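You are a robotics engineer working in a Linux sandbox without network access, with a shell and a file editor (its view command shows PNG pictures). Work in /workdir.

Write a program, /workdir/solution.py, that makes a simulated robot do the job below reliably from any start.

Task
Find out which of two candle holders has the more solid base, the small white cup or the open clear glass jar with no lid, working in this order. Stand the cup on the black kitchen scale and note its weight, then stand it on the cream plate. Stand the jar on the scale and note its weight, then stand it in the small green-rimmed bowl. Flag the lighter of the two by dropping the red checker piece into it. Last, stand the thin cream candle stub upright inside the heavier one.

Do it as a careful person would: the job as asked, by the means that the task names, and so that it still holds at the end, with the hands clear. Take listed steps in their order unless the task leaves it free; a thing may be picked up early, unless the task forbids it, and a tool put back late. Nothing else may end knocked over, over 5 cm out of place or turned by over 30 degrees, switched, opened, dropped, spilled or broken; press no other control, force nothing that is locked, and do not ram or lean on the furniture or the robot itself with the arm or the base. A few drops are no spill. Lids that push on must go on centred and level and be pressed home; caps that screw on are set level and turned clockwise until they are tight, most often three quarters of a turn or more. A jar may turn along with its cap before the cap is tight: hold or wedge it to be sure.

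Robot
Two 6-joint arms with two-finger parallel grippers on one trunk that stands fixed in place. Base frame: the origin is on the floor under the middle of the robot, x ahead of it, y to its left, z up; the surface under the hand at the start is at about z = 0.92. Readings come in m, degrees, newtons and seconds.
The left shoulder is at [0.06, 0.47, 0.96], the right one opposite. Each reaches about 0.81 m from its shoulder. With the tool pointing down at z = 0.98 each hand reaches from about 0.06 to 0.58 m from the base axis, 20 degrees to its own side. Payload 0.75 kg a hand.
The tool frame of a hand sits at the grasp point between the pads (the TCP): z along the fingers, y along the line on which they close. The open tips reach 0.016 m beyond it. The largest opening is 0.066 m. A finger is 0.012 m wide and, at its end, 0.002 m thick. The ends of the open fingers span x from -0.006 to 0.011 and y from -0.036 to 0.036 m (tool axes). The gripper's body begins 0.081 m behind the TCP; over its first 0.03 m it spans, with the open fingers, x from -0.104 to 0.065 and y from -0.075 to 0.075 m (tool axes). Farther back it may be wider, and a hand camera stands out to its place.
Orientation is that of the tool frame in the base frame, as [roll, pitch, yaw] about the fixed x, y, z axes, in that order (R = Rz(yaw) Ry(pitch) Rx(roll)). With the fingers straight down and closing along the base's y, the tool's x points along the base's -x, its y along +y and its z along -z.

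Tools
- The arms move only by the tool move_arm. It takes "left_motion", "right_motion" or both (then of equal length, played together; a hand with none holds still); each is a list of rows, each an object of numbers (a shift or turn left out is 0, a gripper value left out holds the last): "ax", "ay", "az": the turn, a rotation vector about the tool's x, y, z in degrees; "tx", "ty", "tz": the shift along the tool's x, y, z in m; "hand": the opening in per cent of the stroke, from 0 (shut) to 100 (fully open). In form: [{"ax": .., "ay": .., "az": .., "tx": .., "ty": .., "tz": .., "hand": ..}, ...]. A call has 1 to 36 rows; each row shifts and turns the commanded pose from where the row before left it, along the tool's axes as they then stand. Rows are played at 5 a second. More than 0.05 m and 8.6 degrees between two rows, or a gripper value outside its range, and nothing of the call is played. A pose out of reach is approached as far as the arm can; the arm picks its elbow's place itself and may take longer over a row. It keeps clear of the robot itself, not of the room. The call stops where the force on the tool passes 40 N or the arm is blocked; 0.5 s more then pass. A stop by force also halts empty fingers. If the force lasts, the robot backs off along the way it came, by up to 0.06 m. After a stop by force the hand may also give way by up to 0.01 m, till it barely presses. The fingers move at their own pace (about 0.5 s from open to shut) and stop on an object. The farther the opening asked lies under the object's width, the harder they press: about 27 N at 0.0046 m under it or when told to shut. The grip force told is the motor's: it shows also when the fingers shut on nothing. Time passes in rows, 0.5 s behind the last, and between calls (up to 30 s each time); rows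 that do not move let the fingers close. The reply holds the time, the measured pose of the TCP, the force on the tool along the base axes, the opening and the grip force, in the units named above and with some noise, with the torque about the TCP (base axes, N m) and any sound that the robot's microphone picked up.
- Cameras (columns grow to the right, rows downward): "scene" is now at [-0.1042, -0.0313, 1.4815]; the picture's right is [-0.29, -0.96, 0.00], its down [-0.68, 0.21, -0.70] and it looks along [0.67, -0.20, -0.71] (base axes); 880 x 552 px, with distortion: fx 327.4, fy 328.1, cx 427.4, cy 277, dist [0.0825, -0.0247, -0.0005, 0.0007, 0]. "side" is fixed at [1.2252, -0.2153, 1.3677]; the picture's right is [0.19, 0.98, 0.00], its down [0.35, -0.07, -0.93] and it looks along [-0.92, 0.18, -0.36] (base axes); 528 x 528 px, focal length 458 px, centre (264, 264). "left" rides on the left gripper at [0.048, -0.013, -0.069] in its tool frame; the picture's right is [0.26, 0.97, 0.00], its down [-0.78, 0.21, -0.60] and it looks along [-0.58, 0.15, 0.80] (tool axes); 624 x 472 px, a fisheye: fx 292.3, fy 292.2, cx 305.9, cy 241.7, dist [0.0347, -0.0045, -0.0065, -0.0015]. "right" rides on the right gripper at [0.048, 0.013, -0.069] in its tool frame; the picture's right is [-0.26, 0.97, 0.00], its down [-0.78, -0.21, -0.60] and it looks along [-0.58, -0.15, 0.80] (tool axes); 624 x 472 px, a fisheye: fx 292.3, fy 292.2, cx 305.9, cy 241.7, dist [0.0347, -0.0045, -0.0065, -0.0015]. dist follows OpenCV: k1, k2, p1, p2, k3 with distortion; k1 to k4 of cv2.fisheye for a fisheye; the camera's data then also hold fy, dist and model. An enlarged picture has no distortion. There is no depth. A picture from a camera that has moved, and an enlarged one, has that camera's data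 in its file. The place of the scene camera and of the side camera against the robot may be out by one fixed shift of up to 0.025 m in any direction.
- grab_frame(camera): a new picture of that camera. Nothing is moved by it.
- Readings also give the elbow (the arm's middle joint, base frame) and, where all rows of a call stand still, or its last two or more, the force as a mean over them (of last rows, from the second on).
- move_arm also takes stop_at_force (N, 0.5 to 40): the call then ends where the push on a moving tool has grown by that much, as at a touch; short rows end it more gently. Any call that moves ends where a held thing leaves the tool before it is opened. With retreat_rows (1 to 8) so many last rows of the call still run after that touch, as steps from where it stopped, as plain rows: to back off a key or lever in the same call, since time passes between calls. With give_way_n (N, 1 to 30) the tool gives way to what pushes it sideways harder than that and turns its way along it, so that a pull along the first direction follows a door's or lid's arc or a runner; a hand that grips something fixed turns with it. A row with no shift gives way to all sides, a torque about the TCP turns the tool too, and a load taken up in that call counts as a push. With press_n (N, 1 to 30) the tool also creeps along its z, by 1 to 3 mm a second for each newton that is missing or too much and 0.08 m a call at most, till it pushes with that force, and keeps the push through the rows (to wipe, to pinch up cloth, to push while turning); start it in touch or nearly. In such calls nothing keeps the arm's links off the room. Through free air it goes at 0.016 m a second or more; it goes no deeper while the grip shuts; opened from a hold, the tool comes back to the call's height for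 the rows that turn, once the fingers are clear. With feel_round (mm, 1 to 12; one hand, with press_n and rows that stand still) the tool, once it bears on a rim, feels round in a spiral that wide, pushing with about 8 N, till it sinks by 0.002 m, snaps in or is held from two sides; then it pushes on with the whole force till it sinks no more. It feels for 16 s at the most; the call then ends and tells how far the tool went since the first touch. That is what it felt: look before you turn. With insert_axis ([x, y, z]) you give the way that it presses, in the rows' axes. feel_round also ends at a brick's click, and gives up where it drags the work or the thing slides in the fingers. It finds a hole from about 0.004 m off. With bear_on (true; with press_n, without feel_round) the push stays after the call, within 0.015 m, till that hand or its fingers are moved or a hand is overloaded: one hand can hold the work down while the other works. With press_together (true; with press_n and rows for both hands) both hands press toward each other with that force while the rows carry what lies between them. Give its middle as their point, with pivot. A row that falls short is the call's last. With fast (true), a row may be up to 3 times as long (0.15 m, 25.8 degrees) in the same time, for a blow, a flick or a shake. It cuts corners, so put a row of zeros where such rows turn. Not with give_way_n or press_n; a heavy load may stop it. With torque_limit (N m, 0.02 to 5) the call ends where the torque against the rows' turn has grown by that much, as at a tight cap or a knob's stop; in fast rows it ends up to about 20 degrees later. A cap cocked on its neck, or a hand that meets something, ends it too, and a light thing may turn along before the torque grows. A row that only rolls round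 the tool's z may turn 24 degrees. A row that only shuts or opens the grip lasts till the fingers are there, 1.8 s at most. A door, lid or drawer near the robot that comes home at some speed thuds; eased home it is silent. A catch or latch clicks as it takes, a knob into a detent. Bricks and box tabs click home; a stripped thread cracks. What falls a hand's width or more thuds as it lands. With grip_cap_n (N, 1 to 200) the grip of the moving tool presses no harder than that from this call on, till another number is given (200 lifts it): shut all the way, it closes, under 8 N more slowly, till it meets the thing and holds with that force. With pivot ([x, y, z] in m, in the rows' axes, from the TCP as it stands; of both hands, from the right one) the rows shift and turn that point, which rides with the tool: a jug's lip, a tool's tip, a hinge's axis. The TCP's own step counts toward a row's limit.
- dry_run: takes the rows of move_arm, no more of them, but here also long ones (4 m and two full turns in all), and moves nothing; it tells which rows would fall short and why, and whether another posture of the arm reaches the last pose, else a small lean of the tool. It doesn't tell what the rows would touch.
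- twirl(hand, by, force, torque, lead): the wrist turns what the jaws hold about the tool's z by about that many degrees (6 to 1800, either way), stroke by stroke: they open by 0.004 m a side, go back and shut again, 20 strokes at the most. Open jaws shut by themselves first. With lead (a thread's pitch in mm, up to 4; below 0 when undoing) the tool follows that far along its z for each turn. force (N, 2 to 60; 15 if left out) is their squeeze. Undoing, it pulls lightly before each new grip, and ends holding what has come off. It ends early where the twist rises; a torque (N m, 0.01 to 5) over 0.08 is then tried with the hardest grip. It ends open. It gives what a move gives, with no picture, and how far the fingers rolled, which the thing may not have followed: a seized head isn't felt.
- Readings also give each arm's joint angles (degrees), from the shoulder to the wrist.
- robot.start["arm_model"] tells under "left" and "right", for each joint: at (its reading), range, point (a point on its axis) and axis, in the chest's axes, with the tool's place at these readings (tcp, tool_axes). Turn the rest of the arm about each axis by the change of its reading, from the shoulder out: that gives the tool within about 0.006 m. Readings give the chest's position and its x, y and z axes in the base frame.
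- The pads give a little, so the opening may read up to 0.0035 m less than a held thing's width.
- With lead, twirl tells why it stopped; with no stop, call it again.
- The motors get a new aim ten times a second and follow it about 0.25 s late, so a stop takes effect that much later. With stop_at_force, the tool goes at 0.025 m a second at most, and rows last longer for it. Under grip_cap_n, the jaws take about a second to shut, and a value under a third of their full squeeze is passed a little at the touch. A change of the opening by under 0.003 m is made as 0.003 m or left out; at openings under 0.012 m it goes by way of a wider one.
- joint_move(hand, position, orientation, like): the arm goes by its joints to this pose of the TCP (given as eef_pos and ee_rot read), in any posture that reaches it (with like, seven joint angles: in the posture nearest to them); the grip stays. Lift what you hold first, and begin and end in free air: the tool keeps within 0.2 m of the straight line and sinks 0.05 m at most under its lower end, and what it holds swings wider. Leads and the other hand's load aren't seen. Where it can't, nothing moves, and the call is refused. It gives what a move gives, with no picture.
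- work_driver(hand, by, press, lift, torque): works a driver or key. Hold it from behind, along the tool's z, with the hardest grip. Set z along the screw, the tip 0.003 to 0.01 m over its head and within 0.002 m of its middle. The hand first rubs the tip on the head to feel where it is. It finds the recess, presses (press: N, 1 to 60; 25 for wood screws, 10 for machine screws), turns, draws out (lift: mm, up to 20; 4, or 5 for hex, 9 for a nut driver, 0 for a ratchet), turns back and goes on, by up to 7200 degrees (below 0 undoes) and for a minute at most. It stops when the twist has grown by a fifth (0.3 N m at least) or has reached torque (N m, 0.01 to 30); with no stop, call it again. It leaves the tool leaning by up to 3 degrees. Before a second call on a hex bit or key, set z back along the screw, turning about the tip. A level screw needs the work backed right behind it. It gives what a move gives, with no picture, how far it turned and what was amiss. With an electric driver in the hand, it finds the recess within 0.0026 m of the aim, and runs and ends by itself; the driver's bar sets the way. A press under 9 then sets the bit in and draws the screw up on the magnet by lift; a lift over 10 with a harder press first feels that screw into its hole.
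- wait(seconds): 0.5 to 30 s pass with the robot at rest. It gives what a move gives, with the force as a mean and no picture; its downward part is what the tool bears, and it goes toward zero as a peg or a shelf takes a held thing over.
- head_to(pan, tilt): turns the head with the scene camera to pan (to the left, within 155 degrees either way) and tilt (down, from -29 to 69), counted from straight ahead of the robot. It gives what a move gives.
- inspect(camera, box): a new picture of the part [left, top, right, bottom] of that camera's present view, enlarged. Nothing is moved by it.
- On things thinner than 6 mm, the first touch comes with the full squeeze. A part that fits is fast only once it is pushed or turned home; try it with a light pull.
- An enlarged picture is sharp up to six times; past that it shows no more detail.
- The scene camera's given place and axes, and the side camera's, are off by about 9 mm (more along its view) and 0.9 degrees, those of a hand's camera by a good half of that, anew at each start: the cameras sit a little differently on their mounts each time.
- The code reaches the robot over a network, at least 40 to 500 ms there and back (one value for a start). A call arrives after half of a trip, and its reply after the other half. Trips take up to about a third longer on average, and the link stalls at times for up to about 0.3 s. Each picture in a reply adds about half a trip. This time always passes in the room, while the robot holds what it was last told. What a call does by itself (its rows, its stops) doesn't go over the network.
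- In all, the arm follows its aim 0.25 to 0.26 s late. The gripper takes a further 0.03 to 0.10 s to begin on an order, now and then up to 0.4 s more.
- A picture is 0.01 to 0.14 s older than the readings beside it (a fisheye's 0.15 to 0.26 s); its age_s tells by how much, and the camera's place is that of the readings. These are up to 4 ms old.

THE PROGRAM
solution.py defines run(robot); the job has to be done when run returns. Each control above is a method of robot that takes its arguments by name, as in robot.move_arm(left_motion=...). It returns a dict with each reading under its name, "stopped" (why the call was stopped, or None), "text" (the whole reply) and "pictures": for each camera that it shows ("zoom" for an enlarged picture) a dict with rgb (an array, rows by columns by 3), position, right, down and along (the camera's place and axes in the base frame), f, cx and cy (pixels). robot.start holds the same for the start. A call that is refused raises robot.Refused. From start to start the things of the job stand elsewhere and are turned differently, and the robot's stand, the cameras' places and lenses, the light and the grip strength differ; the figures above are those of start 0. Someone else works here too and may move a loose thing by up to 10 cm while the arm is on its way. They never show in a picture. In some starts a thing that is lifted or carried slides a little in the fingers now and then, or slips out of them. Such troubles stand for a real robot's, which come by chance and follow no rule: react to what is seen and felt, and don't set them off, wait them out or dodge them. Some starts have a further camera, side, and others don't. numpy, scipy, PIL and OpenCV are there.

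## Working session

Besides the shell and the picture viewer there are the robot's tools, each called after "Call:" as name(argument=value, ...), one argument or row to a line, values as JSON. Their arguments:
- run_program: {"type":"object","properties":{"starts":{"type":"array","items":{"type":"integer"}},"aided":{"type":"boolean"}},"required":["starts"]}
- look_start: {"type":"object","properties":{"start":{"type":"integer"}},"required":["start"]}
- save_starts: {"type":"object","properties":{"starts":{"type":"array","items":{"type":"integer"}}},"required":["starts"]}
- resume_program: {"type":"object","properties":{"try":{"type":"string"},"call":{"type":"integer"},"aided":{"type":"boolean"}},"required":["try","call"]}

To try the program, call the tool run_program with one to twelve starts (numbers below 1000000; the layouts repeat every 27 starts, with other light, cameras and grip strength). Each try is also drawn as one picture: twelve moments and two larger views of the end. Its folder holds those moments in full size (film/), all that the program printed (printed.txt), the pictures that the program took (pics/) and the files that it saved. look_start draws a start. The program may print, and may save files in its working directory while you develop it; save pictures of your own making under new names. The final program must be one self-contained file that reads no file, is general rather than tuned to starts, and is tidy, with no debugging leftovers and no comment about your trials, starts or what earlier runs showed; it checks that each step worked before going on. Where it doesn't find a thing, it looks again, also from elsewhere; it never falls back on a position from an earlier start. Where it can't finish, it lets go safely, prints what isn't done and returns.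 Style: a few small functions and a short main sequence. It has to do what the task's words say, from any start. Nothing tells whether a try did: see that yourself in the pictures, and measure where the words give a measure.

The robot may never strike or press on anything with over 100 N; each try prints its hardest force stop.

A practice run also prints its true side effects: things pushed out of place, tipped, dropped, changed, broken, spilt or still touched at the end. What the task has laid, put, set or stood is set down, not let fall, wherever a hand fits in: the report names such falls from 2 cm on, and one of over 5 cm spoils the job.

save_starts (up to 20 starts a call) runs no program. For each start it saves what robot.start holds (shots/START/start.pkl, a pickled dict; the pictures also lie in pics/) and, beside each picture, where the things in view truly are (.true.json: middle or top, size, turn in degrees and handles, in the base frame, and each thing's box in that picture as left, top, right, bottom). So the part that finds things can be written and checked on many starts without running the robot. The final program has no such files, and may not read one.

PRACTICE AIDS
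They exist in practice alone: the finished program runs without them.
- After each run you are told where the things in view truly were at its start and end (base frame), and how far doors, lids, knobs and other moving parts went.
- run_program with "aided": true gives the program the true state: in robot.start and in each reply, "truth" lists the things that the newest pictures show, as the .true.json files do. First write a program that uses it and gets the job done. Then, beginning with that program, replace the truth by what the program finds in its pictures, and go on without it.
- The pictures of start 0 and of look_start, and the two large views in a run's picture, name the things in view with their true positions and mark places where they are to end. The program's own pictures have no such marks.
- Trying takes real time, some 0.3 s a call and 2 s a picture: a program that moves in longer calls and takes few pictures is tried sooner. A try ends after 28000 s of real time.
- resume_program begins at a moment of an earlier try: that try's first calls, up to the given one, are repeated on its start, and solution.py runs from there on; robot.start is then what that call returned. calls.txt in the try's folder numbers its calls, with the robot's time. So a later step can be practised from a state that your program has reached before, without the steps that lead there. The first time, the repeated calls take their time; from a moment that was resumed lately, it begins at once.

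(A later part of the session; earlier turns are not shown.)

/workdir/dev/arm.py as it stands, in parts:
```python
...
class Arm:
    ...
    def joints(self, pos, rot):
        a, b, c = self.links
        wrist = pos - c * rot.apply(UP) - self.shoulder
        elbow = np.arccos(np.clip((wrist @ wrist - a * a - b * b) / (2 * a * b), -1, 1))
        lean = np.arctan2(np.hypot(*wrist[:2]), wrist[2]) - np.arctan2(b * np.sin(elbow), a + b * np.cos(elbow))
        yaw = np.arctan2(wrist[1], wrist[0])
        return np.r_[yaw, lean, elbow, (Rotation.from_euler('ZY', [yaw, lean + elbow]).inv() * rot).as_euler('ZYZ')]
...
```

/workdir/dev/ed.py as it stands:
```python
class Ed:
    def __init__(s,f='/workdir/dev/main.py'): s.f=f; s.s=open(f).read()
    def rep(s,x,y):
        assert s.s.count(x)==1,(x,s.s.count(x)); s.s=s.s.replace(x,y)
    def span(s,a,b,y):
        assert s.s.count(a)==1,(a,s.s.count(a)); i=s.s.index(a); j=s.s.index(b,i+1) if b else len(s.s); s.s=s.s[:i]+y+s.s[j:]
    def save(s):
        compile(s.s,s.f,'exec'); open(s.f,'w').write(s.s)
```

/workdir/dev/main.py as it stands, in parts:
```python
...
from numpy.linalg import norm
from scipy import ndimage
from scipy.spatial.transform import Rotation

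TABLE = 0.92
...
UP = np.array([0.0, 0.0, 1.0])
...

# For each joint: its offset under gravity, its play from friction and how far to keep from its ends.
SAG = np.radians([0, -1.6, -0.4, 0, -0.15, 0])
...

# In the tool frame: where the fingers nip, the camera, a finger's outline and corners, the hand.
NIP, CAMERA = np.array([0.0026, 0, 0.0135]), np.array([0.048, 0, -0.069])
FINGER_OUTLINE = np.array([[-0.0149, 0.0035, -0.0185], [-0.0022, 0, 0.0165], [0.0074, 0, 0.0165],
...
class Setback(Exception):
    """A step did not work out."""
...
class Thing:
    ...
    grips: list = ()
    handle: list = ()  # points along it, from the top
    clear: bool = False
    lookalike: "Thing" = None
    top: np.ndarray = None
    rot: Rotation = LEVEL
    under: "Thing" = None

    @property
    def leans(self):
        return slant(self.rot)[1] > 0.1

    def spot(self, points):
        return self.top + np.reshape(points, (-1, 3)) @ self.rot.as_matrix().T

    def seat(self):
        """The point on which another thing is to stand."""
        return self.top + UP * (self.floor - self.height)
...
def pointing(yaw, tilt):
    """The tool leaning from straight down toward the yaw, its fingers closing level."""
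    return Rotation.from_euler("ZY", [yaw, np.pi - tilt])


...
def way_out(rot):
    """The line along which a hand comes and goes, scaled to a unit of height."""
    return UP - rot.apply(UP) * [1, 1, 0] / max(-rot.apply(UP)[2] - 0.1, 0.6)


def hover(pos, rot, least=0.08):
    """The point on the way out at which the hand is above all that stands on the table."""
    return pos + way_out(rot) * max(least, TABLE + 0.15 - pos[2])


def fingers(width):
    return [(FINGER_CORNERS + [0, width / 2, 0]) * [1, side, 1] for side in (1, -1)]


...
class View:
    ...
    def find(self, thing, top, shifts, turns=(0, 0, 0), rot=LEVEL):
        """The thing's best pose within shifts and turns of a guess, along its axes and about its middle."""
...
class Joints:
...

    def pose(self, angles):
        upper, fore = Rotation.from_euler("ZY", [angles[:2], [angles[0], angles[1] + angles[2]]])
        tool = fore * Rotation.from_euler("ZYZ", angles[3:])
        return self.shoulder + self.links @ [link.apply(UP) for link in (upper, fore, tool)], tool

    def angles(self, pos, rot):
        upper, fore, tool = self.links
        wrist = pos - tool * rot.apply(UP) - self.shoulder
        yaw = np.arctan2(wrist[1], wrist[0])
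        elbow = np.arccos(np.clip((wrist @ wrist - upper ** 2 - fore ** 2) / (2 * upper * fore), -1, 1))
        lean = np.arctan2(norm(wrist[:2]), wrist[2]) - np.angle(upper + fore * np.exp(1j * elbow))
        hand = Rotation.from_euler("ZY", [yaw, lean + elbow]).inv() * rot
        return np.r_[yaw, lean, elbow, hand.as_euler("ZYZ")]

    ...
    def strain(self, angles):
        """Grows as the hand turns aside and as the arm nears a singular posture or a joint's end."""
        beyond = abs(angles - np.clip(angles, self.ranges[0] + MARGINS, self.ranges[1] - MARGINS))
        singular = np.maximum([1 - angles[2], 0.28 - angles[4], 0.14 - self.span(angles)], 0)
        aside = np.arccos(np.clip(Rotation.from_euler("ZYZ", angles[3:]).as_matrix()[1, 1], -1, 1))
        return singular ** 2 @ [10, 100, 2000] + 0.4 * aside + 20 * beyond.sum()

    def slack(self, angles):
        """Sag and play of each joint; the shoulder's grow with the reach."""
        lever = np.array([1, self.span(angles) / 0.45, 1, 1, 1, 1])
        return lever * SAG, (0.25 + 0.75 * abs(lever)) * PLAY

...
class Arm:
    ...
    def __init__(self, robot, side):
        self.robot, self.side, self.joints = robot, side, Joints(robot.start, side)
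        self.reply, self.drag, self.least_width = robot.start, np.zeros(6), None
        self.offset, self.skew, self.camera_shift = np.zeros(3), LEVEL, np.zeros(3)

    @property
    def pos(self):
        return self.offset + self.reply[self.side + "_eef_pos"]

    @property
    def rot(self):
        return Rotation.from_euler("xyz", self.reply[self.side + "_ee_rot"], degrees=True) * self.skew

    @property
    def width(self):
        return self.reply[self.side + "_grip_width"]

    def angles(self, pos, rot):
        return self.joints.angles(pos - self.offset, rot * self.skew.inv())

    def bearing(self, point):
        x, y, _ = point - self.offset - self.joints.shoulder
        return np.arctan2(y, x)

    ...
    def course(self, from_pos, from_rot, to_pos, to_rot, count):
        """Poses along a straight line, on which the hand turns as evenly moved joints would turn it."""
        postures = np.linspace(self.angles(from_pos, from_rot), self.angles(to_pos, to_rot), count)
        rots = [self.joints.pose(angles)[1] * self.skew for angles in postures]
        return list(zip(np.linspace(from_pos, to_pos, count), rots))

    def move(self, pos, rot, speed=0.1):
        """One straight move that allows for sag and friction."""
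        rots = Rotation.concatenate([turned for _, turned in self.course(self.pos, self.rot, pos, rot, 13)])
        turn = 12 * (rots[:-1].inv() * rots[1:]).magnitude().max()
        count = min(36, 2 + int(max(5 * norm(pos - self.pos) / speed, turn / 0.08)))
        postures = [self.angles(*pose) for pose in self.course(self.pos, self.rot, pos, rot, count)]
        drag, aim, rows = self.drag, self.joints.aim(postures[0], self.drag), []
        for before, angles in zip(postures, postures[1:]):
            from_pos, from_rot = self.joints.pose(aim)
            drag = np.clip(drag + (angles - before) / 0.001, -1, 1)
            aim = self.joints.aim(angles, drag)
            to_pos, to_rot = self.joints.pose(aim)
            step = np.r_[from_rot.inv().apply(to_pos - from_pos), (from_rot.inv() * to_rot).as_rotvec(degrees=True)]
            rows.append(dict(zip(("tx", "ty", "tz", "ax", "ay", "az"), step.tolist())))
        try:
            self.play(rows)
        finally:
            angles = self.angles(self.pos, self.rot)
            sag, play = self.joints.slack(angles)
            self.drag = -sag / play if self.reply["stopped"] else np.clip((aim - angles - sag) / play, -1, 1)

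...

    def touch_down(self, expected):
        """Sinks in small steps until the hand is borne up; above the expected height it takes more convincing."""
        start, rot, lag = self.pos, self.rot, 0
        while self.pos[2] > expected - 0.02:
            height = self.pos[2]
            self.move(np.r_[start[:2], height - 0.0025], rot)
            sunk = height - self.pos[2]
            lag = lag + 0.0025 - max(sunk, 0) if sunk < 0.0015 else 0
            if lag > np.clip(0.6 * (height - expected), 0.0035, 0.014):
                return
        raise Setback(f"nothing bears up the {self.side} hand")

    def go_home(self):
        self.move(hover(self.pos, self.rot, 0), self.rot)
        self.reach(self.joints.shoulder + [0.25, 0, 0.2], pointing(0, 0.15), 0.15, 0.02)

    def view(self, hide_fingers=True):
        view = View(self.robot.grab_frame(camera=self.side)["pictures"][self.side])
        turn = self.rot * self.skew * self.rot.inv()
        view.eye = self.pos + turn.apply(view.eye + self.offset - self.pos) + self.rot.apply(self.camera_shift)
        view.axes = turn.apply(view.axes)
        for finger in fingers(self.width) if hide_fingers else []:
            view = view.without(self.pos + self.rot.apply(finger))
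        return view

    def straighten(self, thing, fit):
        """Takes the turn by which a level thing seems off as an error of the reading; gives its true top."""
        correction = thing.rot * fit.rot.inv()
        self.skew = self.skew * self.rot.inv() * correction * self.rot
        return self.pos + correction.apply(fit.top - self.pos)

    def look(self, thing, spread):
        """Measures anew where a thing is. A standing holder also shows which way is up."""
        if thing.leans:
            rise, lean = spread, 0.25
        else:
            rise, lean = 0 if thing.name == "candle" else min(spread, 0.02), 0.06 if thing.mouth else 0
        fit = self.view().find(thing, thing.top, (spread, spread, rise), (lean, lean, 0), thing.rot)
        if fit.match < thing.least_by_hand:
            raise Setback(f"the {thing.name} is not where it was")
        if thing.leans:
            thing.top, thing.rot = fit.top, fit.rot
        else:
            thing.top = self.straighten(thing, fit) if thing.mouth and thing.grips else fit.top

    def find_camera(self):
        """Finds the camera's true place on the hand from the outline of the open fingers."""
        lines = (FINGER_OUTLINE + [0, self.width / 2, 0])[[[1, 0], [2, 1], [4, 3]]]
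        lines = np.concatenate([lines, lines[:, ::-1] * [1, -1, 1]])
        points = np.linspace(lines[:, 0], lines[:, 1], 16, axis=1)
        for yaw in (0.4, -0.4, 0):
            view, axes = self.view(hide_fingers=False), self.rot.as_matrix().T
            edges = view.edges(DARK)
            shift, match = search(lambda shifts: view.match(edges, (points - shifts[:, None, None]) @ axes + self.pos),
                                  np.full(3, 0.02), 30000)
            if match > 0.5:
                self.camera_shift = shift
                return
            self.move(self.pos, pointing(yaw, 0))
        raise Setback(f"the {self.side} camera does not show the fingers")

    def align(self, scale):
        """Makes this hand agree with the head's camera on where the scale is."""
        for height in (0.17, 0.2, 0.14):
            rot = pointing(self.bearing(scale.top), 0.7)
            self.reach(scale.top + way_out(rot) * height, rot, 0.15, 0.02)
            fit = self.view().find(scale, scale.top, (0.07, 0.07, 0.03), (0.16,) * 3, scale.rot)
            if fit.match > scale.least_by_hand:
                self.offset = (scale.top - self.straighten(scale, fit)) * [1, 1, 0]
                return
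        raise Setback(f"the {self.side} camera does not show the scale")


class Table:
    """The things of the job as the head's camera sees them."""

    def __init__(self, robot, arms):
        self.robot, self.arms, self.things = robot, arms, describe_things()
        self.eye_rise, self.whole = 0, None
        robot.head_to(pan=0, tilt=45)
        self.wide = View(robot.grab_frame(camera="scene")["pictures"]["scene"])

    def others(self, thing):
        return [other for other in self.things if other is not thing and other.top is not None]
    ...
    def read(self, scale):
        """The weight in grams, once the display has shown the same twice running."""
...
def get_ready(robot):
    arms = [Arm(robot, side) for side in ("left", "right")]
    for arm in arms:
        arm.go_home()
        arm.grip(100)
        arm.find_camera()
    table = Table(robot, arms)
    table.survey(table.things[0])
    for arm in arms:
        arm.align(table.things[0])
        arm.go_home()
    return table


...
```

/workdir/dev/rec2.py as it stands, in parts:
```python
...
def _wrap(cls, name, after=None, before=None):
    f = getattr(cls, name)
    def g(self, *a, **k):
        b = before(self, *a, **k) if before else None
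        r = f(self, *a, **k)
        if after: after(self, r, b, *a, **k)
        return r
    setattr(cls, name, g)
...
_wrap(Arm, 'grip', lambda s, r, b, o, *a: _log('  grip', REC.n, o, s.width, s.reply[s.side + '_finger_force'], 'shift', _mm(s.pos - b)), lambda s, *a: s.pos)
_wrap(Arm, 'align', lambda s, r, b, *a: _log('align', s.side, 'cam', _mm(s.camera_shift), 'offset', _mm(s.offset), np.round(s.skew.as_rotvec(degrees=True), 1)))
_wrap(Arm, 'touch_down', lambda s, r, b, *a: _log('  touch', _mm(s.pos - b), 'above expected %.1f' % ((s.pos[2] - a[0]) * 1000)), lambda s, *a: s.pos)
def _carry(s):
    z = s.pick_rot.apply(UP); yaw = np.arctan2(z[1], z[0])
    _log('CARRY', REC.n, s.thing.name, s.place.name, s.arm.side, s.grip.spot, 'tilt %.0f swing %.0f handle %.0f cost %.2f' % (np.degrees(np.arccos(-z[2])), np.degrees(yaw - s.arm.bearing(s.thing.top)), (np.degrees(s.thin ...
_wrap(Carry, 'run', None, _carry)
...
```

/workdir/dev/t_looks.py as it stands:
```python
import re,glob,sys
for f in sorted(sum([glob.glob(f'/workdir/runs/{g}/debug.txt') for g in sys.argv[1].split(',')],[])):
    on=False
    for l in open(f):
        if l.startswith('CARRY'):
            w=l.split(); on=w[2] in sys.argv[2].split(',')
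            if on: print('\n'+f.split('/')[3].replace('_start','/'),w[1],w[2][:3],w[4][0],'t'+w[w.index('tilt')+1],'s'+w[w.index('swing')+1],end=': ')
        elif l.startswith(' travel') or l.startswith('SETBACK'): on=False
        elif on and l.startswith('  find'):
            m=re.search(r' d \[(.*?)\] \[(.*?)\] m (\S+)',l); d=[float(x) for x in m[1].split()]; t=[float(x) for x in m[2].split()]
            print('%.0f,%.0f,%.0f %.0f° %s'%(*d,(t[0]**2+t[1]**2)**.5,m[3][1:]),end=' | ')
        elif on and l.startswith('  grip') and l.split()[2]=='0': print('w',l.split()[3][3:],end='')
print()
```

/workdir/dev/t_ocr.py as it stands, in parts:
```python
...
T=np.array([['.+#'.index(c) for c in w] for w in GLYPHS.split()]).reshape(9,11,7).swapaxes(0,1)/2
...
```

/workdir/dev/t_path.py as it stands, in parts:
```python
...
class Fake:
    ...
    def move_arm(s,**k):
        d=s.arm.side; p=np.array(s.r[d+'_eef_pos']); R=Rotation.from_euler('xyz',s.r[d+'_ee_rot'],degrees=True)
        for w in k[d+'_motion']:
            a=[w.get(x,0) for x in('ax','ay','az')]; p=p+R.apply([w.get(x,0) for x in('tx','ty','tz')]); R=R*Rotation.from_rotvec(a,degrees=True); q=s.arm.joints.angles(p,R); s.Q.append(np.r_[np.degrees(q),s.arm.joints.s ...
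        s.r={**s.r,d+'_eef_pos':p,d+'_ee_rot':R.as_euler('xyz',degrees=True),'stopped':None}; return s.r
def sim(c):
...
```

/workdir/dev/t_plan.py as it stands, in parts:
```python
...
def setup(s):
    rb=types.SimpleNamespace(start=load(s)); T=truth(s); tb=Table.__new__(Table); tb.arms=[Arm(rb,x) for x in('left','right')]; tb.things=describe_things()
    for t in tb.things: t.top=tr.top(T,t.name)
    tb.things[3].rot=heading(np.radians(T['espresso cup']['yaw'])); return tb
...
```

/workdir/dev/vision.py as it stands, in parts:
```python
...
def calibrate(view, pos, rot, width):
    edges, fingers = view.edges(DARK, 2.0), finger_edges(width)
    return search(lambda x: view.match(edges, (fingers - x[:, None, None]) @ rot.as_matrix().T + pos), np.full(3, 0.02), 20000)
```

View /workdir/view/a.png

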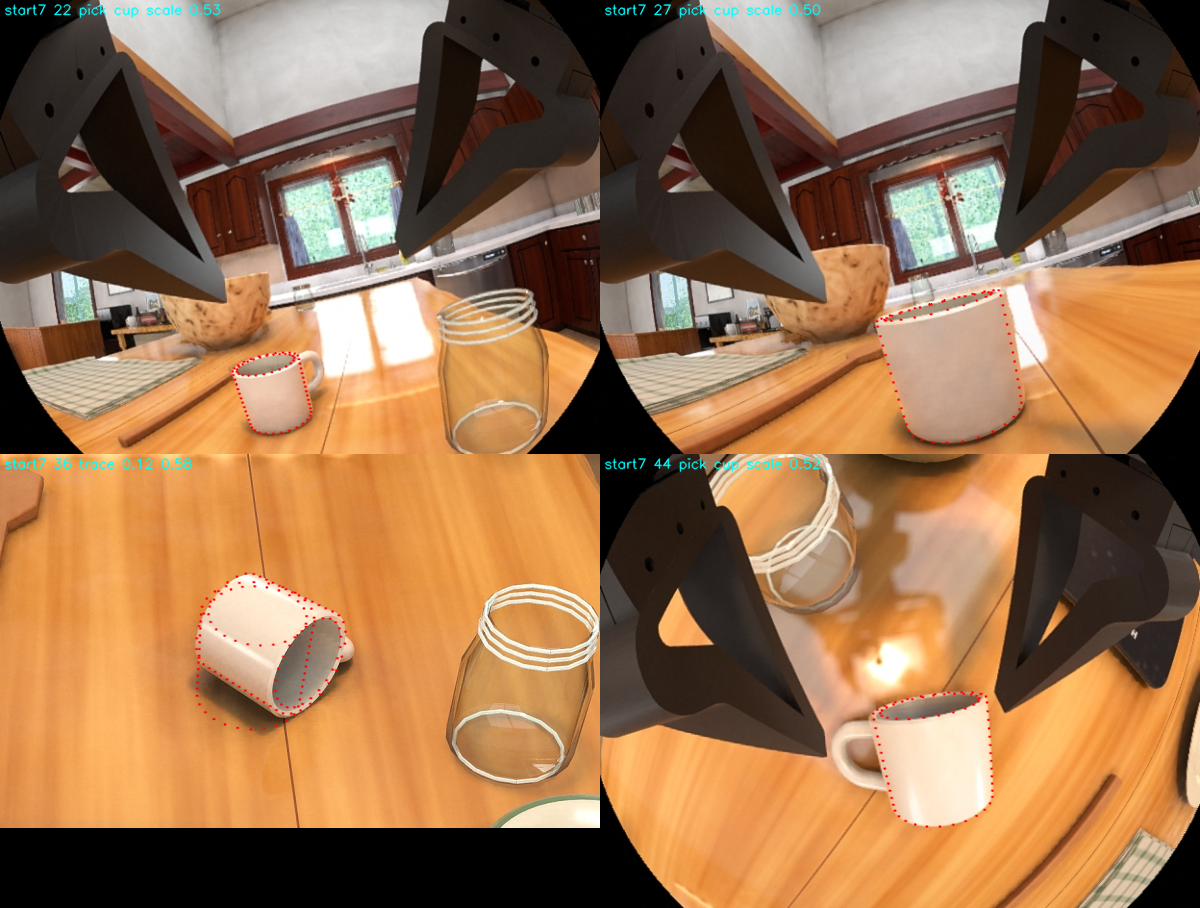

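```bash
cd /workdir; python - <<'E'
import sys; sys.path.insert(0,'dev')
from ed import Ed
e=Ed()
e.rep("from scipy import ndimage\n","from scipy import ndimage\nfrom scipy.optimize import least_squares\n")
e.span("# For each joint: its offset under gravity","\n# In the tool frame",'''# For each joint: how far it sags, its play from friction, how far its reading may be off, and how
# far it is kept from the ends of its range.
SAG = np.radians([0, -1.6, -0.4, 0, -0.15, 0])
PLAY = np.radians([0.11, 1.0, 0.4, 0.1, 0.18, 0.12])
DOUBT = np.radians([1.5, 0.7, 1.0, 3.0, 2.0, 3.0])
MARGINS = np.radians([10, 10, 10, 40, 10, 25])
''')
e.span('''        self.reply, self.drag, self.least_width = robot.start''','''    @property
    def width''','''        self.reply, self.drag, self.least_width = robot.start, np.zeros(6), None
        self.bias, self.offset, self.camera_shift = np.zeros(6), np.zeros(3), np.zeros(3)

    @property
    def reading(self):
        turns = self.reply[self.side + "_ee_rot"]
        return np.array(self.reply[self.side + "_eef_pos"]), Rotation.from_euler("xyz", turns, degrees=True)

    @property
    def posture(self):
        return self.joints.angles(*self.reading)

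    @property
    def pos(self):
        return self.pose(self.posture)[0]

    @property
    def rot(self):
        return self.pose(self.posture)[1]

''')
e.span('''    def angles(self, pos, rot):
        return self.joints''',"    def bearing",'''    def pose(self, angles):
        pos, rot = self.joints.pose(angles + self.bias)
        return pos + self.offset, rot

    def angles(self, pos, rot):
        return self.joints.angles(pos - self.offset, rot) - self.bias

''')
e.rep('''        rots = [self.joints.pose(angles)[1] * self.skew for angles in postures]
        return list(zip(np.linspace(from_pos, to_pos, count), rots))''','''        return [(pos, self.pose(angles)[1]) for pos, angles in zip(np.linspace(from_pos, to_pos, count), postures)]''')
e.span('''            angles = self.angles(self.pos, self.rot)
            sag, play''',"    def touch_down",'''            sag, play = self.joints.slack(self.posture)
            lead = 0 if self.reply["stopped"] else aim - self.posture
            self.drag = (lead - sag) / play if self.reply["stopped"] else np.clip((lead - sag) / play, -1, 1)

    def reach(self, pos, rot, speed=0.05, tolerance=0.002):
        """Moves to the pose and corrects what is left, most finely along the line of the fingers."""
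        self.move(pos, rot, speed)
        aside, pushed, allowed = rot.apply([0, 1, 0]), 0, 0.009 + 2 * tolerance
        for corrections_left in range(4, -1, -1):
            left = pos - self.pos
            pushed = pushed + left
            if norm(left) > allowed:
                self.move(self.pos - pushed * min(1, 0.04 / norm(pushed)), self.rot)
                raise Setback(f"the {self.side} hand is held up on its way")
            across = aside * (aside @ left)
            step = across * (norm(across) > tolerance / 3) + (left - across) * (norm(left - across) > tolerance)
            if not (step.any() and corrections_left):
                return
            allowed = max(0.004 + 2 * tolerance, 0.8 * norm(left))
            self.move(self.pos + step, self.rot, speed)

''')
e.rep('''            lead = 0 if self.reply["stopped"] else aim - self.posture
            self.drag = (lead - sag) / play if self.reply["stopped"] else np.clip((lead - sag) / play, -1, 1)
''','''            self.drag = -sag / play if self.reply["stopped"] else np.clip((aim - self.posture - sag) / play, -1, 1)
''')
e.span("        turn = self.rot * self.skew * self.rot.inv()","        view.axes = turn",'''        pos, rot = self.reading
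        turn = self.rot * rot.inv()
        view.eye = self.pos + turn.apply(view.eye - pos) + self.rot.apply(self.camera_shift)
''')
e.span("    def straighten(self","    def find_camera",'''    def look(self, thing, spread):
        """Measures anew where a thing is."""
        rise = min(spread, 0.015) if thing.leans or thing.name != "candle" else 0
        lean = 0.25 if thing.leans else 0.02
        fit = self.view().find(thing, thing.top, (spread, spread, rise), (lean, lean, 0), thing.rot)
        if fit.match < thing.least_by_hand:
            raise Setback(f"the {thing.name} is not where it was")
        thing.top, thing.rot = fit.top, fit.rot if thing.leans else thing.rot

''')
e.span("    def align(self, scale):","\n\nclass Table",'''    def calibrate(self, scale):
        """Finds the errors of the joints' readings, and the shift to the head's camera, from views of the scale."""
        sightings = []

        def misfit(errors):
            self.bias, self.offset = errors[:6] * DOUBT, errors[6:] * [0.02, 0.02, 0]
            gaps = [errors]
            for posture, top, rot in sightings:
                pos, hand = self.pose(posture)
                gaps += [(pos + hand.apply(top) - scale.top) / 0.003, (hand * rot * scale.rot.inv()).as_rotvec() / 0.015]
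            return np.concatenate(gaps)

        for swing, tilt in VIEWS:
            rot = pointing(self.bearing(scale.top) + swing, tilt)
            self.move(scale.top + way_out(rot) * 0.15, rot, 0.15)
            fit = self.view().find(scale, scale.top, (0.07, 0.07, 0.03), (0.16,) * 3, scale.rot)
            if fit.match > scale.least_by_hand:
                sightings.append((self.posture, self.rot.inv().apply(fit.top - self.pos), self.rot.inv() * fit.rot))
                misfit(least_squares(misfit, np.zeros(9), loss="soft_l1").x)
        if not sightings:
            raise Setback(f"the {self.side} camera does not show the scale")
''')
e.rep("arm.align(","arm.calibrate(")
e.rep("\n# In the tool frame","VIEWS = ((0, 0.6), (0.45, 0.95), (0.5, 0.6), (0, 0.9), (-0.45, 0.95), (-0.5, 0.6))\n\n# In the tool frame")
e.save()
e=Ed('/workdir/dev/rec2.py')
e.rep("_wrap(Arm, 'align'","_wrap(Arm, 'calibrate'"); e.rep("np.round(s.skew.as_rotvec(degrees=True), 1)))","np.round(np.degrees(s.bias), 1)))")
e.rep(", 'skew', np.round(s.arm.skew.as_rotvec(degrees=True), 1))",")")
e.save()
E
cd dev; export OMP_NUM_THREADS=1; cat > t_design.py <<'E'
from t_plan import *
def jac(a,q,p):
    pos,rot=a.joints.pose(q); t=rot.inv().apply(p-pos); J=np.zeros((6,8)); J[0,6]=J[1,7]=.02
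    for k in range(6):
        p2,r2=a.joints.pose(q+np.eye(6)[k]*1e-4); J[:3,k]=(p2+r2.apply(t)-p)/1e-4*DOUBT[k]; J[3:,k]=(r2*rot.inv()).as_rotvec()/1e-4*DOUBT[k]
    return J
tb=setup(7); scale, plate, bowl, cup, jar, checker, candle = tb.things; a=tb.arms[1]
tests=[(cup.top,pointing(a.bearing(cup.top)-.17,1.15)),(jar.top,pointing(a.bearing(jar.top),.5)),(checker.top,pointing(a.bearing(checker.top),.1))]
for V in ([(0,.7)],[(.45,.95),(-.45,.95)],[(0,.5),(.45,.95),(-.45,.95)],[(0,.5),(.45,.95)],[(0,.9),(.6,.6),(-.6,.6)],VIEWS):
    H=np.eye(8); info=[]
    for s,t in V:
        r=pointing(a.bearing(scale.top)+s,t); q=a.angles(scale.top+way_out(r)*.15,r); J=jac(a,q,scale.top)/np.repeat([.003,.015],3)[:,None]; H+=J.T@J
    C=np.linalg.inv(H); print(V)
    print('   ',*[np.round(np.sqrt(np.diag(J@C@J.T))*np.repeat([1000,57.3],3),1) for J in (jac(a,a.angles(p,r),p) for p,r in tests)])
seen=set()
for s0 in range(27):
    tb=setup(s0); sc=tb.things[0]
    if tuple(sc.top.round(2)) in seen: continue
    seen.add(tuple(sc.top.round(2)))
    for a in tb.arms:
        out=[]
        for s,t in VIEWS:
            r=pointing(a.bearing(sc.top)+s,t); p=sc.top+way_out(r)*.15; q=a.angles(p,r); w=p-.2*r.apply(UP); out.append('%4.0f %3.0f %.2f %.1f'%(*np.degrees(q[3:5]),a.joints.span(q),a.joints.strain(q)))
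        print(s0,sc.top[:2],a.side[0],' |'.join(out))
E
python t_design.py
```

```text
[(0, 0.7)]
    [6.6 8.9 5.4 0.9 0.6 1.3] [4.5 5.8 3.9 0.8 0.7 0.9] [5.  3.8 2.8 0.9 0.8 0.9]
[(0.45, 0.95), (-0.45, 0.95)]
    [2.4 3.8 3.4 0.6 0.4 0.6] [3.2 3.1 2.6 0.4 0.4 0.6] [3.7 2.4 1.2 0.3 0.3 0.7]
[(0, 0.5), (0.45, 0.95), (-0.45, 0.95)]
    [2.1 3.5 2.7 0.5 0.3 0.6] [2.8 2.8 2.1 0.3 0.3 0.5] [3.3 2.  1.  0.3 0.3 0.5]
[(0, 0.5), (0.45, 0.95)]
    [3.6 5.  3.4 0.7 0.4 0.8] [3.3 3.5 2.5 0.5 0.4 0.6] [4.  2.5 1.6 0.4 0.4 0.6]
[(0, 0.9), (0.6, 0.6), (-0.6, 0.6)]
    [2.8 4.3 2.7 0.6 0.3 0.7] [2.9 3.2 2.  0.4 0.3 0.5] [3.6 2.2 1.4 0.3 0.3 0.5]
((0, 0.6), (0.45, 0.95), (0.5, 0.6), (0, 0.9), (-0.45, 0.95), (-0.5, 0.6))
    [1.7 2.8 2.2 0.4 0.2 0.4] [2.1 2.2 1.6 0.3 0.2 0.4] [2.6 1.5 0.8 0.2 0.2 0.4]
0 [ 0.37 -0.12] l    0  59 0.44 0.0 |  53  53 0.37 0.4 |  23  73 0.48 0.8 |  -0  28 0.31 0.0 | -53  53 0.37 0.4 | -23  73 0.48 0.8
0 [ 0.37 -0.12] r    0  54 0.24 0.0 |  56  72 0.21 0.5 |  29  67 0.29 0.4 |  -0  40 0.12 1.2 | -56  72 0.21 0.5 | -29  67 0.29 0.4
1 [ 0.42 -0.07] l   -0  58 0.42 0.0 |  53  53 0.36 0.4 |  24  71 0.46 0.4 |   0  28 0.30 0.0 | -53  53 0.36 0.4 | -24  71 0.46 0.4
1 [ 0.42 -0.07] r    0  53 0.31 0.0 |  56  62 0.26 0.4 |  27  66 0.35 0.3 |   0  32 0.19 0.0 | -56  62 0.26 0.4 | -27  66 0.35 0.3
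3 [ 0.37 -0.02] l   -0  54 0.35 0.0 |  55  57 0.30 0.4 |  26  67 0.39 0.3 |  -0  30 0.23 0.0 | -55  57 0.30 0.4 | -26  67 0.39 0.3
3 [ 0.37 -0.02] r    0  53 0.32 0.0 |  56  61 0.27 0.4 |  27  66 0.36 0.3 |  -0  32 0.19 0.0 | -56  61 0.27 0.4 | -27  66 0.36 0.3
6 [0.37 0.03] l    0  53 0.31 0.0 |  56  62 0.26 0.4 |  27  66 0.35 0.3 |  -0  32 0.19 0.0 | -56  62 0.26 0.4 | -27  66 0.35 0.3
6 [0.37 0.03] r   -0  54 0.36 0.0 |  55  57 0.30 0.4 |  25  67 0.40 0.3 |  -0  29 0.24 0.0 | -55  57 0.30 0.4 | -25  67 0.40 0.3
11 [ 0.42 -0.17] l    0  70 0.50 2.1 |  49  53 0.44 0.3 |  21  91 0.53 15.1 |  -0  31 0.38 0.0 | -49  53 0.44 0.3 | -21  91 0.53 15.1
11 [ 0.42 -0.17] r   -0  54 0.24 0.0 |  56  72 0.21 0.5 |  28  67 0.29 0.4 |  -0  40 0.12 1.1 | -56  72 0.21 0.5 | -28  67 0.29 0.4
```

```bash
cd /workdir; python - <<'E'
import sys; sys.path.insert(0,'dev')
from ed import Ed
e=Ed()
e.span("VIEWS = ","\n\n# In the tool frame","VIEWS = ((0, 0.7), (0.45, 0.8), (0.45, 0.95), (-0.45, 0.8), (-0.45, 0.95))")
e.rep('''            pushed = pushed + left
            if norm(left) > allowed:
                self.move(self.pos - pushed * min(1, 0.04 / norm(pushed)), self.rot)
''','''            pushed = 0 if self.reply["stopped"] or "out of reach" in self.reply["text"] else pushed + left
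            if norm(left) > allowed:
                self.move(self.pos - np.clip(pushed, -0.04, 0.04), self.rot)
''')
e.span("    def go_home(self):","    def view(self",'''    def go_home(self):
        """Rises clear of the table and gets out of the head's view."""
        pos, rot = self.joints.shoulder + [0.25, 0, 0.2], pointing(0, 0.15)
        self.move(hover(self.pos, self.rot, 0), self.rot)
        self.move(pos, rot, 0.15)
        if norm(self.pos - pos) > 0.04:
            like = np.insert(np.degrees(self.joints.angles(pos, rot)), 2, 0)
            self.reply = self.robot.joint_move(hand=self.side, position=pos.tolist(), like=like.tolist(),
                                               orientation=rot.as_euler("xyz", degrees=True).tolist())

''')
e.save()
E
cd dev; sed -i "s/'stopped':None}/'stopped':None,'text':''}/" t_path.py; export OMP_NUM_THREADS=1; timeout 100 python t_path.py 22; cd ..;  cat dev/main.py dev/rec2.py > solution.py; python -m pylint -E solution.py 2>&1 | head -5; python - <<'E'
import ast,builtins,sys
src=open('/workdir/dev/main.py').read()
for w in ('skew','straighten','align','least_match','overlooks'): print(w,src.count(w))
E
```

```text
python3.13: No module named pylint
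skew 0
straighten 0
align 0
least_match 0
overlooks 0
```

Call:
run_program(
  starts=[7],
  aided=true,
)

```text
start 7: the program ran to its end; ended at 406 s after 236 calls; force stops 0; side effects: none; picture: runs/021_start7/film.png
truly, at the start (base frame, m): espresso cup middle [0.655, -0.073, 0.949], turned -32.0 degrees; kitchen scale pan top [0.388, -0.02, 0.938], turned -90.0 degrees; side plate middle [0.43, 0.242, 0.932], turned -2.0 degrees; mason jar middle [0.564, -0.229, 0.964], turned 178.0 degrees; pudding basin middle [0.42, -0.241, 0.943], turned 68.0 degrees; checker middle [0.271, -0.292, 0.924], turned -28.0 degrees; candle stub middle [0.248, 0.175, 0.952], turned 45.0 degrees; egg scale middle [0.42, 0.4, 0.962], turned 0.0 degrees; kitchen scale tare button middle [0.284, -0.075, 0.939], slid to -0.0 (shut 0.0, open 0.002); egg scale pan middle [0.468, 0.4, 0.967], slid to 0.0001 (shut 0.0, open 0.006); kitchen scale middle [0.37, -0.02, 0.929], turned -90.0 degrees
truly, at the end (base frame, m): espresso cup middle [0.442, 0.243, 0.954], turned -10.0 degrees; kitchen scale pan top [0.388, -0.02, 0.938], turned -90.0 degrees; side plate middle [0.432, 0.25, 0.932], turned -3.0 degrees; mason jar middle [0.42, -0.239, 0.971], turned -179.0 degrees; pudding basin middle [0.42, -0.241, 0.943], turned 68.0 degrees; checker middle [0.42, -0.238, 0.935], turned -38.0 degrees; candle stub middle [0.42, 0.248, 0.963], turned 76.0 degrees; egg scale middle [0.42, 0.4, 0.962], turned 0.0 degrees; egg scale pan middle [0.468, 0.4, 0.967], slid to 0.0001 (shut 0.0, open 0.006); kitchen scale tare button middle [0.284, -0.075, 0.939], slid to -0.0 (shut 0.0, open 0.002)
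truly, parts that move: kitchen scale tare button slides from 0 (shut) to 2 (open) mm: -0 at the start, -0 to -0 on the way, -0 at the end; egg scale pan slides from 0 (shut) to 6 (open) mm: 0.1 at the start, 0.1 to 0.1 on the way, 0.1 at the end
The cup weighs 148 g.
The jar weighs 132 g.
The cup has the more solid base.
```

```bash
cd /workdir; cp dev/main.py dev/main_v4.py; cat > dev/seg.sh <<'E'
#!/bin/bash
# seg.sh RUN FROM TO
grep -v "^  scene" /workdir/runs/$1/debug.txt | sed -n -E "/$2/,/$3/p" | sed -E 's/^ +//; s/ +/ /g; s/TRUE/T/; s/ w 0\.0/ w/' | cut -c1-150
E
chmod +x dev/seg.sh; grep -E "find [0-9]+ scale|align" runs/021_start7/debug.txt | cut -c1-100 | head -12; python dev/t_looks.py '021*' cup,jar,checker,candle; dev/seg.sh 021_start7 "cup plate" survey | tail -32; dev/seg.sh 021_start7 "candle cup" survey | tail -26
```

```text
  find 13 scale [362.5 -8.5 923.9] d [6.9 26.7 -14.1] [-0.9  6.9  4.3] m 0.69 TRUE [370.0 -20.0 938.
  find 15 scale [353.9 -31.7 929.5] d [-1.8 3.5 -8.5] [ 1.1  1.3 -0.4] m 0.67 TRUE [370.0 -20.0 938.
  find 17 scale [355.4 -35.3 937.9] d [-0.3 -0.1 -0.1] [ 0.1  0.5 -0.1] m 0.65 TRUE [370.0 -20.0 938
  find 19 scale [356.6 -36.8 937.3] d [0.9 -1.6 -0.7] [0.6 0.1 0.2] m 0.65 TRUE [370.0 -20.0 938.0] 
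  find 21 scale [356.5 -35.9 937.6] d [0.8 -0.7 -0.4] [0.4 0.4 0.3] m 0.63 TRUE [370.0 -20.0 938.0] 
align left cam [-1.4 0.9 3.5] offset [-16.9 -15.5 0.0] [-2.3 -0.1 -0.4  5.2 -1.8  2. ]
  find 25 scale [378.5 -14.1 940.5] d [22.8 21.1 2.5] [-2.3 -4.9  0.1] m 0.67 TRUE [370.0 -20.0 938.
  find 27 scale [357.3 -34.1 935.6] d [1.6 1.1 -2.4] [-0.8 -0.4  0.5] m 0.68 TRUE [370.0 -20.0 938.0
  find 29 scale [357.5 -34.4 936.9] d [1.8 0.8 -1.1] [-0.7 -0.4  0.2] m 0.67 TRUE [370.0 -20.0 938.0
  find 31 scale [348.3 -37.0 936.0] d [-7.4 -1.8 -2.0] [-0.2  1.7  1. ] m 0.70 TRUE [370.0 -20.0 938
  find 33 scale [353.8 -36.4 937.8] d [-1.8 -1.2 -0.2] [0.2 1.2 0.1] m 0.67 TRUE [370.0 -20.0 938.0]
align right cam [-3.1 3.4 -3.3] offset [-2.0 -27.9 0.0] [-0.4 -0.2 -0.2  4.8  1.4  0.5]

021/7 36 cup r t62 s-10: 4,13,2 1° .55 | -4,-1,2 0° .51 | w 616
021/7 80 cup l t34 s0: -4,3,3 1° .64 | -0,0,0 1° .62 | 1,-3,-1 1° .52 | w 619
021/7 112 jar r t30 s0: 3,10,4 0° .41 | -1,-0,0 0° .41 | 0,0,-0 0° .43 | w 564
021/7 148 jar r t34 s0: -3,1,4 0° .43 | -0,-0,0 0° .43 | -0,0,0 0° .42 | w 564
021/7 183 che r t6 s0: 7,1,3 1° .56 | 1,2,-1 1° .73 | 0,0,-1 1° .70 | w 281
021/7 205 can l t6 s0: -1,-2,-0 0° .38 | 0,-1,-0 1° .50 | 1,-1,-0 1° .54 | w 172
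mv 86 l 162.2 d [6.9 -11.5 -28.7] err [0.2 -1.1 0.6] 0.2 F [0.8, 0.4, 6.4] w66 q [76, 5, 49]
find 87 cup [369.1 -40.5 999.0] d [0.8 -3.0 -0.8] [-0.3 -1.1 0. ] m 0.52 T [383.7 -23.3 996.0] tilt 0 yaw -20.0
mv 88 l 164.2 d [3.5 -6.1 -12.4] err [0.0 0.3 -1.3] 0.3 F [-12.0, 17.7, -2.6] w66 q [76, 5, 48]
grip 89 0 0.0619 32.8 shift [0.6 -1.2 0.7]
travel
mv 90 l 167.1 d [0.0 0.0 18.0] err [0.0 0.3 -7.2] 0.8 F [-0.6, 1.6, -10.7] w619 q [73, 5, 50]
mv 91 l 168.3 d [0.1 -0.2 7.2] err [-0.3 0.1 -2.1] 0.2 F [0.5, 1.3, -12.4] w619 q [72, 4, 52]
mv 92 l 169.4 d [0.2 -0.2 2.1] err [-0.3 -1.3 1.8] 0.4 F [16.4, -22.5, 3.0] w619 q [73, 5, 50]
mv 93 l 173.8 d [47.6 266.4 -1.8] err [0.7 -0.9 1.6] 0.5 F [16.0, -9.9, 0.1] w624 q [112, 6, 40]
confirm
find 94 plate [414.5 231.6 949.3] d [-3.3 5.7 5.3] [0. 0. 0.] m 0.63 T [432.0 250.0 944.0] tilt 0 yaw -3.0
find 95 cup [408.2 230.1 1006.4] d [-10.3 5.0 -12.1] [-5.1 2.7 0. ] m 0.24 T [439.0 241.0 965.0] tilt 10 yaw 0.0
lower
mv 96 l 176.1 d [-0.7 0.8 0.0] err [0.2 0.3 -0.4] 0.2 F [15.3, -9.2, 0.6] w624 q [112, 6, 40]
mv 97 l 177.7 d [-0.2 -0.3 -23.2] err [2.9 -1.3 13.6] 2.4 F [4.0, -3.0, 16.4] w624 q [115, 7, 35]
mv 98 l 179.0 d [-2.8 1.5 -13.6] err [0.1 -5.1 7.6] 1.4 F [4.0, -6.2, 20.7] w619 q [117, 7, 32]
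mv 99 l 180.2 d [-0.3 4.9 -7.6] err [0.5 -1.8 1.6] 0.7 F [3.4, -7.5, 22.9] w616 q [118, 8, 30]
mv 100 l 181.3 d [0.7 1.1 -0.0] err [-0.6 -1.0 -0.1] 0.2 F [0.2, -7.4, 19.7] w614 q [118, 9, 30]
mv 101 l 182.5 d [0.6 1.0 -0.0] err [-0.6 -0.8 -0.0] 0.1 F [0.4, -7.4, 18.7] w614 q [118, 9, 30]
mv 102 l 183.7 d [0.0 0.0 -2.5] err [0.2 0.0 2.3] 0.2 F [0.5, -6.8, 23.3] w614 q [118, 9, 30]
mv 103 l 184.9 d [-0.2 -0.0 -2.5] err [0.3 -0.2 1.7] 0.5 F [1.2, -7.2, 24.3] w614 q [119, 9, 29]
mv 104 l 186.0 d [-0.3 0.2 -2.5] err [0.3 -0.1 2.3] 0.5 F [-2.6, -5.5, 21.9] w614 q [119, 9, 29]
mv 105 l 187.2 d [-0.3 0.1 -2.5] err [0.3 -0.0 2.4] 0.5 F [-11.1, 1.6, 15.3] w614 q [119, 9, 29]
touch [0.3 -0.0 -1.3] above expected 12.1
let_go
grip 106 100 0.066 0.0 shift [-1.1 5.1 -20.5]
mv 107 l 191.3 d [-34.1 21.9 50.0] err [-2.2 5.3 -8.7] 1.3 F [8.8, -4.5, -2.9] w66 q [122, 8, 39]
grip 108 100 0.066 0.0 shift [-0.3 0.3 -0.1]
find 109 cup [413.9 230.3 984.7] d [-3.9 4.5 1.7] [ 0.3 -1.5 0. ] m 0.47 T [423.7 247.1 983.0] tilt 0 yaw -9.0
mv 110 l 195.3 d [-41.5 26.6 64.2] err [-1.5 2.5 -5.3] 1.0 F [1.6, -2.7, -9.4] w66 q [120, 8, 54]
mv 111 l 198.1 d [-24.3 181.9 95.4] err [0.8 -0.4 1.4] 0.5 F [-9.7, -3.7, -14.4] w66 q [92, 6, 102]
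survey
travel
mv 215 l 375.7 d [0.0 0.0 80.0] err [-0.2 -0.1 -3.6] 0.8 F [-0.6, 0.6, -10.9] w172 q [96, 5, 85]
mv 216 l 376.9 d [0.2 0.1 3.6] err [-0.2 0.1 0.6] 0.2 F [0.3, -0.4, -8.7] w172 q [96, 5, 85]
mv 217 l 380.4 d [178.5 72.0 -0.6] err [-0.9 -1.6 1.8] 0.4 F [-18.2, 8.0, -11.0] w169 q [77, 5, 89]
mv 218 l 381.6 d [0.9 1.6 0.0] err [-0.1 -0.4 0.4] 0.1 F [-14.8, 6.9, -9.4] w169 q [76, 5, 89]
find 219 cup [411.1 232.1 989.0] d [-3.6 0.4 6.0] [-0.2 -1.1 0. ] m 0.60 T [423.7 247.1 983.0] tilt 0 yaw -9.0
find 220 candle [416.5 231.3 1064.0] d [1.9 -0.1 -1.2] [0.1 2.3 0. ] m 0.44 T [425.0 248.0 1065.5] tilt 1 yaw 77.0
lower
mv 221 l 384.3 d [-3.5 0.7 0.0] err [1.4 0.8 -1.2] 0.1 F [19.3, -9.5, 8.4] w169 q [77, 5, 89]
mv 222 l 385.5 d [-0.7 -1.2 0.0] err [-0.4 -0.3 0.1] 0.0 F [14.1, -6.7, 3.6] w169 q [77, 5, 89]
mv 223 l 387.7 d [-0.3 0.7 -52.1] err [0.0 -0.1 3.6] 0.4 F [2.7, -1.7, 7.4] w169 q [87, 5, 79]
mv 224 l 388.8 d [-0.1 0.0 -3.6] err [-0.5 0.2 -1.4] 0.1 F [3.3, -2.6, 7.2] w169 q [88, 5, 78]
mv 225 l 390.0 d [0.0 0.0 -2.5] err [-0.4 0.6 -1.7] 0.1 F [3.0, -2.8, 6.8] w169 q [88, 5, 77]
mv 226 l 391.1 d [0.4 -0.6 -2.5] err [-0.2 0.2 -0.9] 0.2 F [2.5, -2.0, 8.5] w169 q [89, 5, 77]
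mv 227 l 392.3 d [0.2 -0.2 -2.5] err [-0.2 0.8 -2.3] 0.1 F [3.8, -1.0, 7.7] w169 q [90, 5, 76]
mv 228 l 393.5 d [0.2 -0.8 -2.5] err [-0.4 0.3 -1.3] 0.3 F [4.9, -1.6, 13.1] w169 q [90, 5, 76]
mv 229 l 394.6 d [0.4 -0.3 -2.5] err [0.1 -0.2 2.3] 0.1 F [10.3, -4.0, 19.9] w169 q [90, 5, 75]
mv 230 l 395.8 d [-0.1 0.2 -2.5] err [0.4 -0.6 2.7] 0.5 F [8.9, -4.1, 22.2] w169 q [90, 5, 74]
touch [0.4 -0.6 -16.1] above expected -5.5
let_go
grip 231 46 0.0299 0.0 shift [-1.3 0.3 -6.5]
mv 232 l 399.5 d [-5.4 3.4 50.0] err [0.4 0.1 -3.8] 0.4 F [-0.9, 1.2, -10.0] w299 q [85, 5, 82]
grip 233 100 0.0658 0.0 shift [0.3 0.0 0.9]
find 234 candle [407.2 233.0 997.7] d [-3.9 0.9 -2.2] [-2.7 -3.3 0. ] m 0.40 T [420.0 248.0 994.5] tilt 0 yaw 76.0
mv 235 l 402.9 d [-3.8 2.3 36.4] err [-0.4 0.5 -0.3] 0.2 F [0.4, 0.5, -9.2] w658 q [79, 5, 89]
mv 236 l 405.7 d [-91.8 232.5 90.4] err [1.0 -1.8 0.1] 0.2 F [1.6, -1.4, -10.3] w658 q [92, 6, 102]
```

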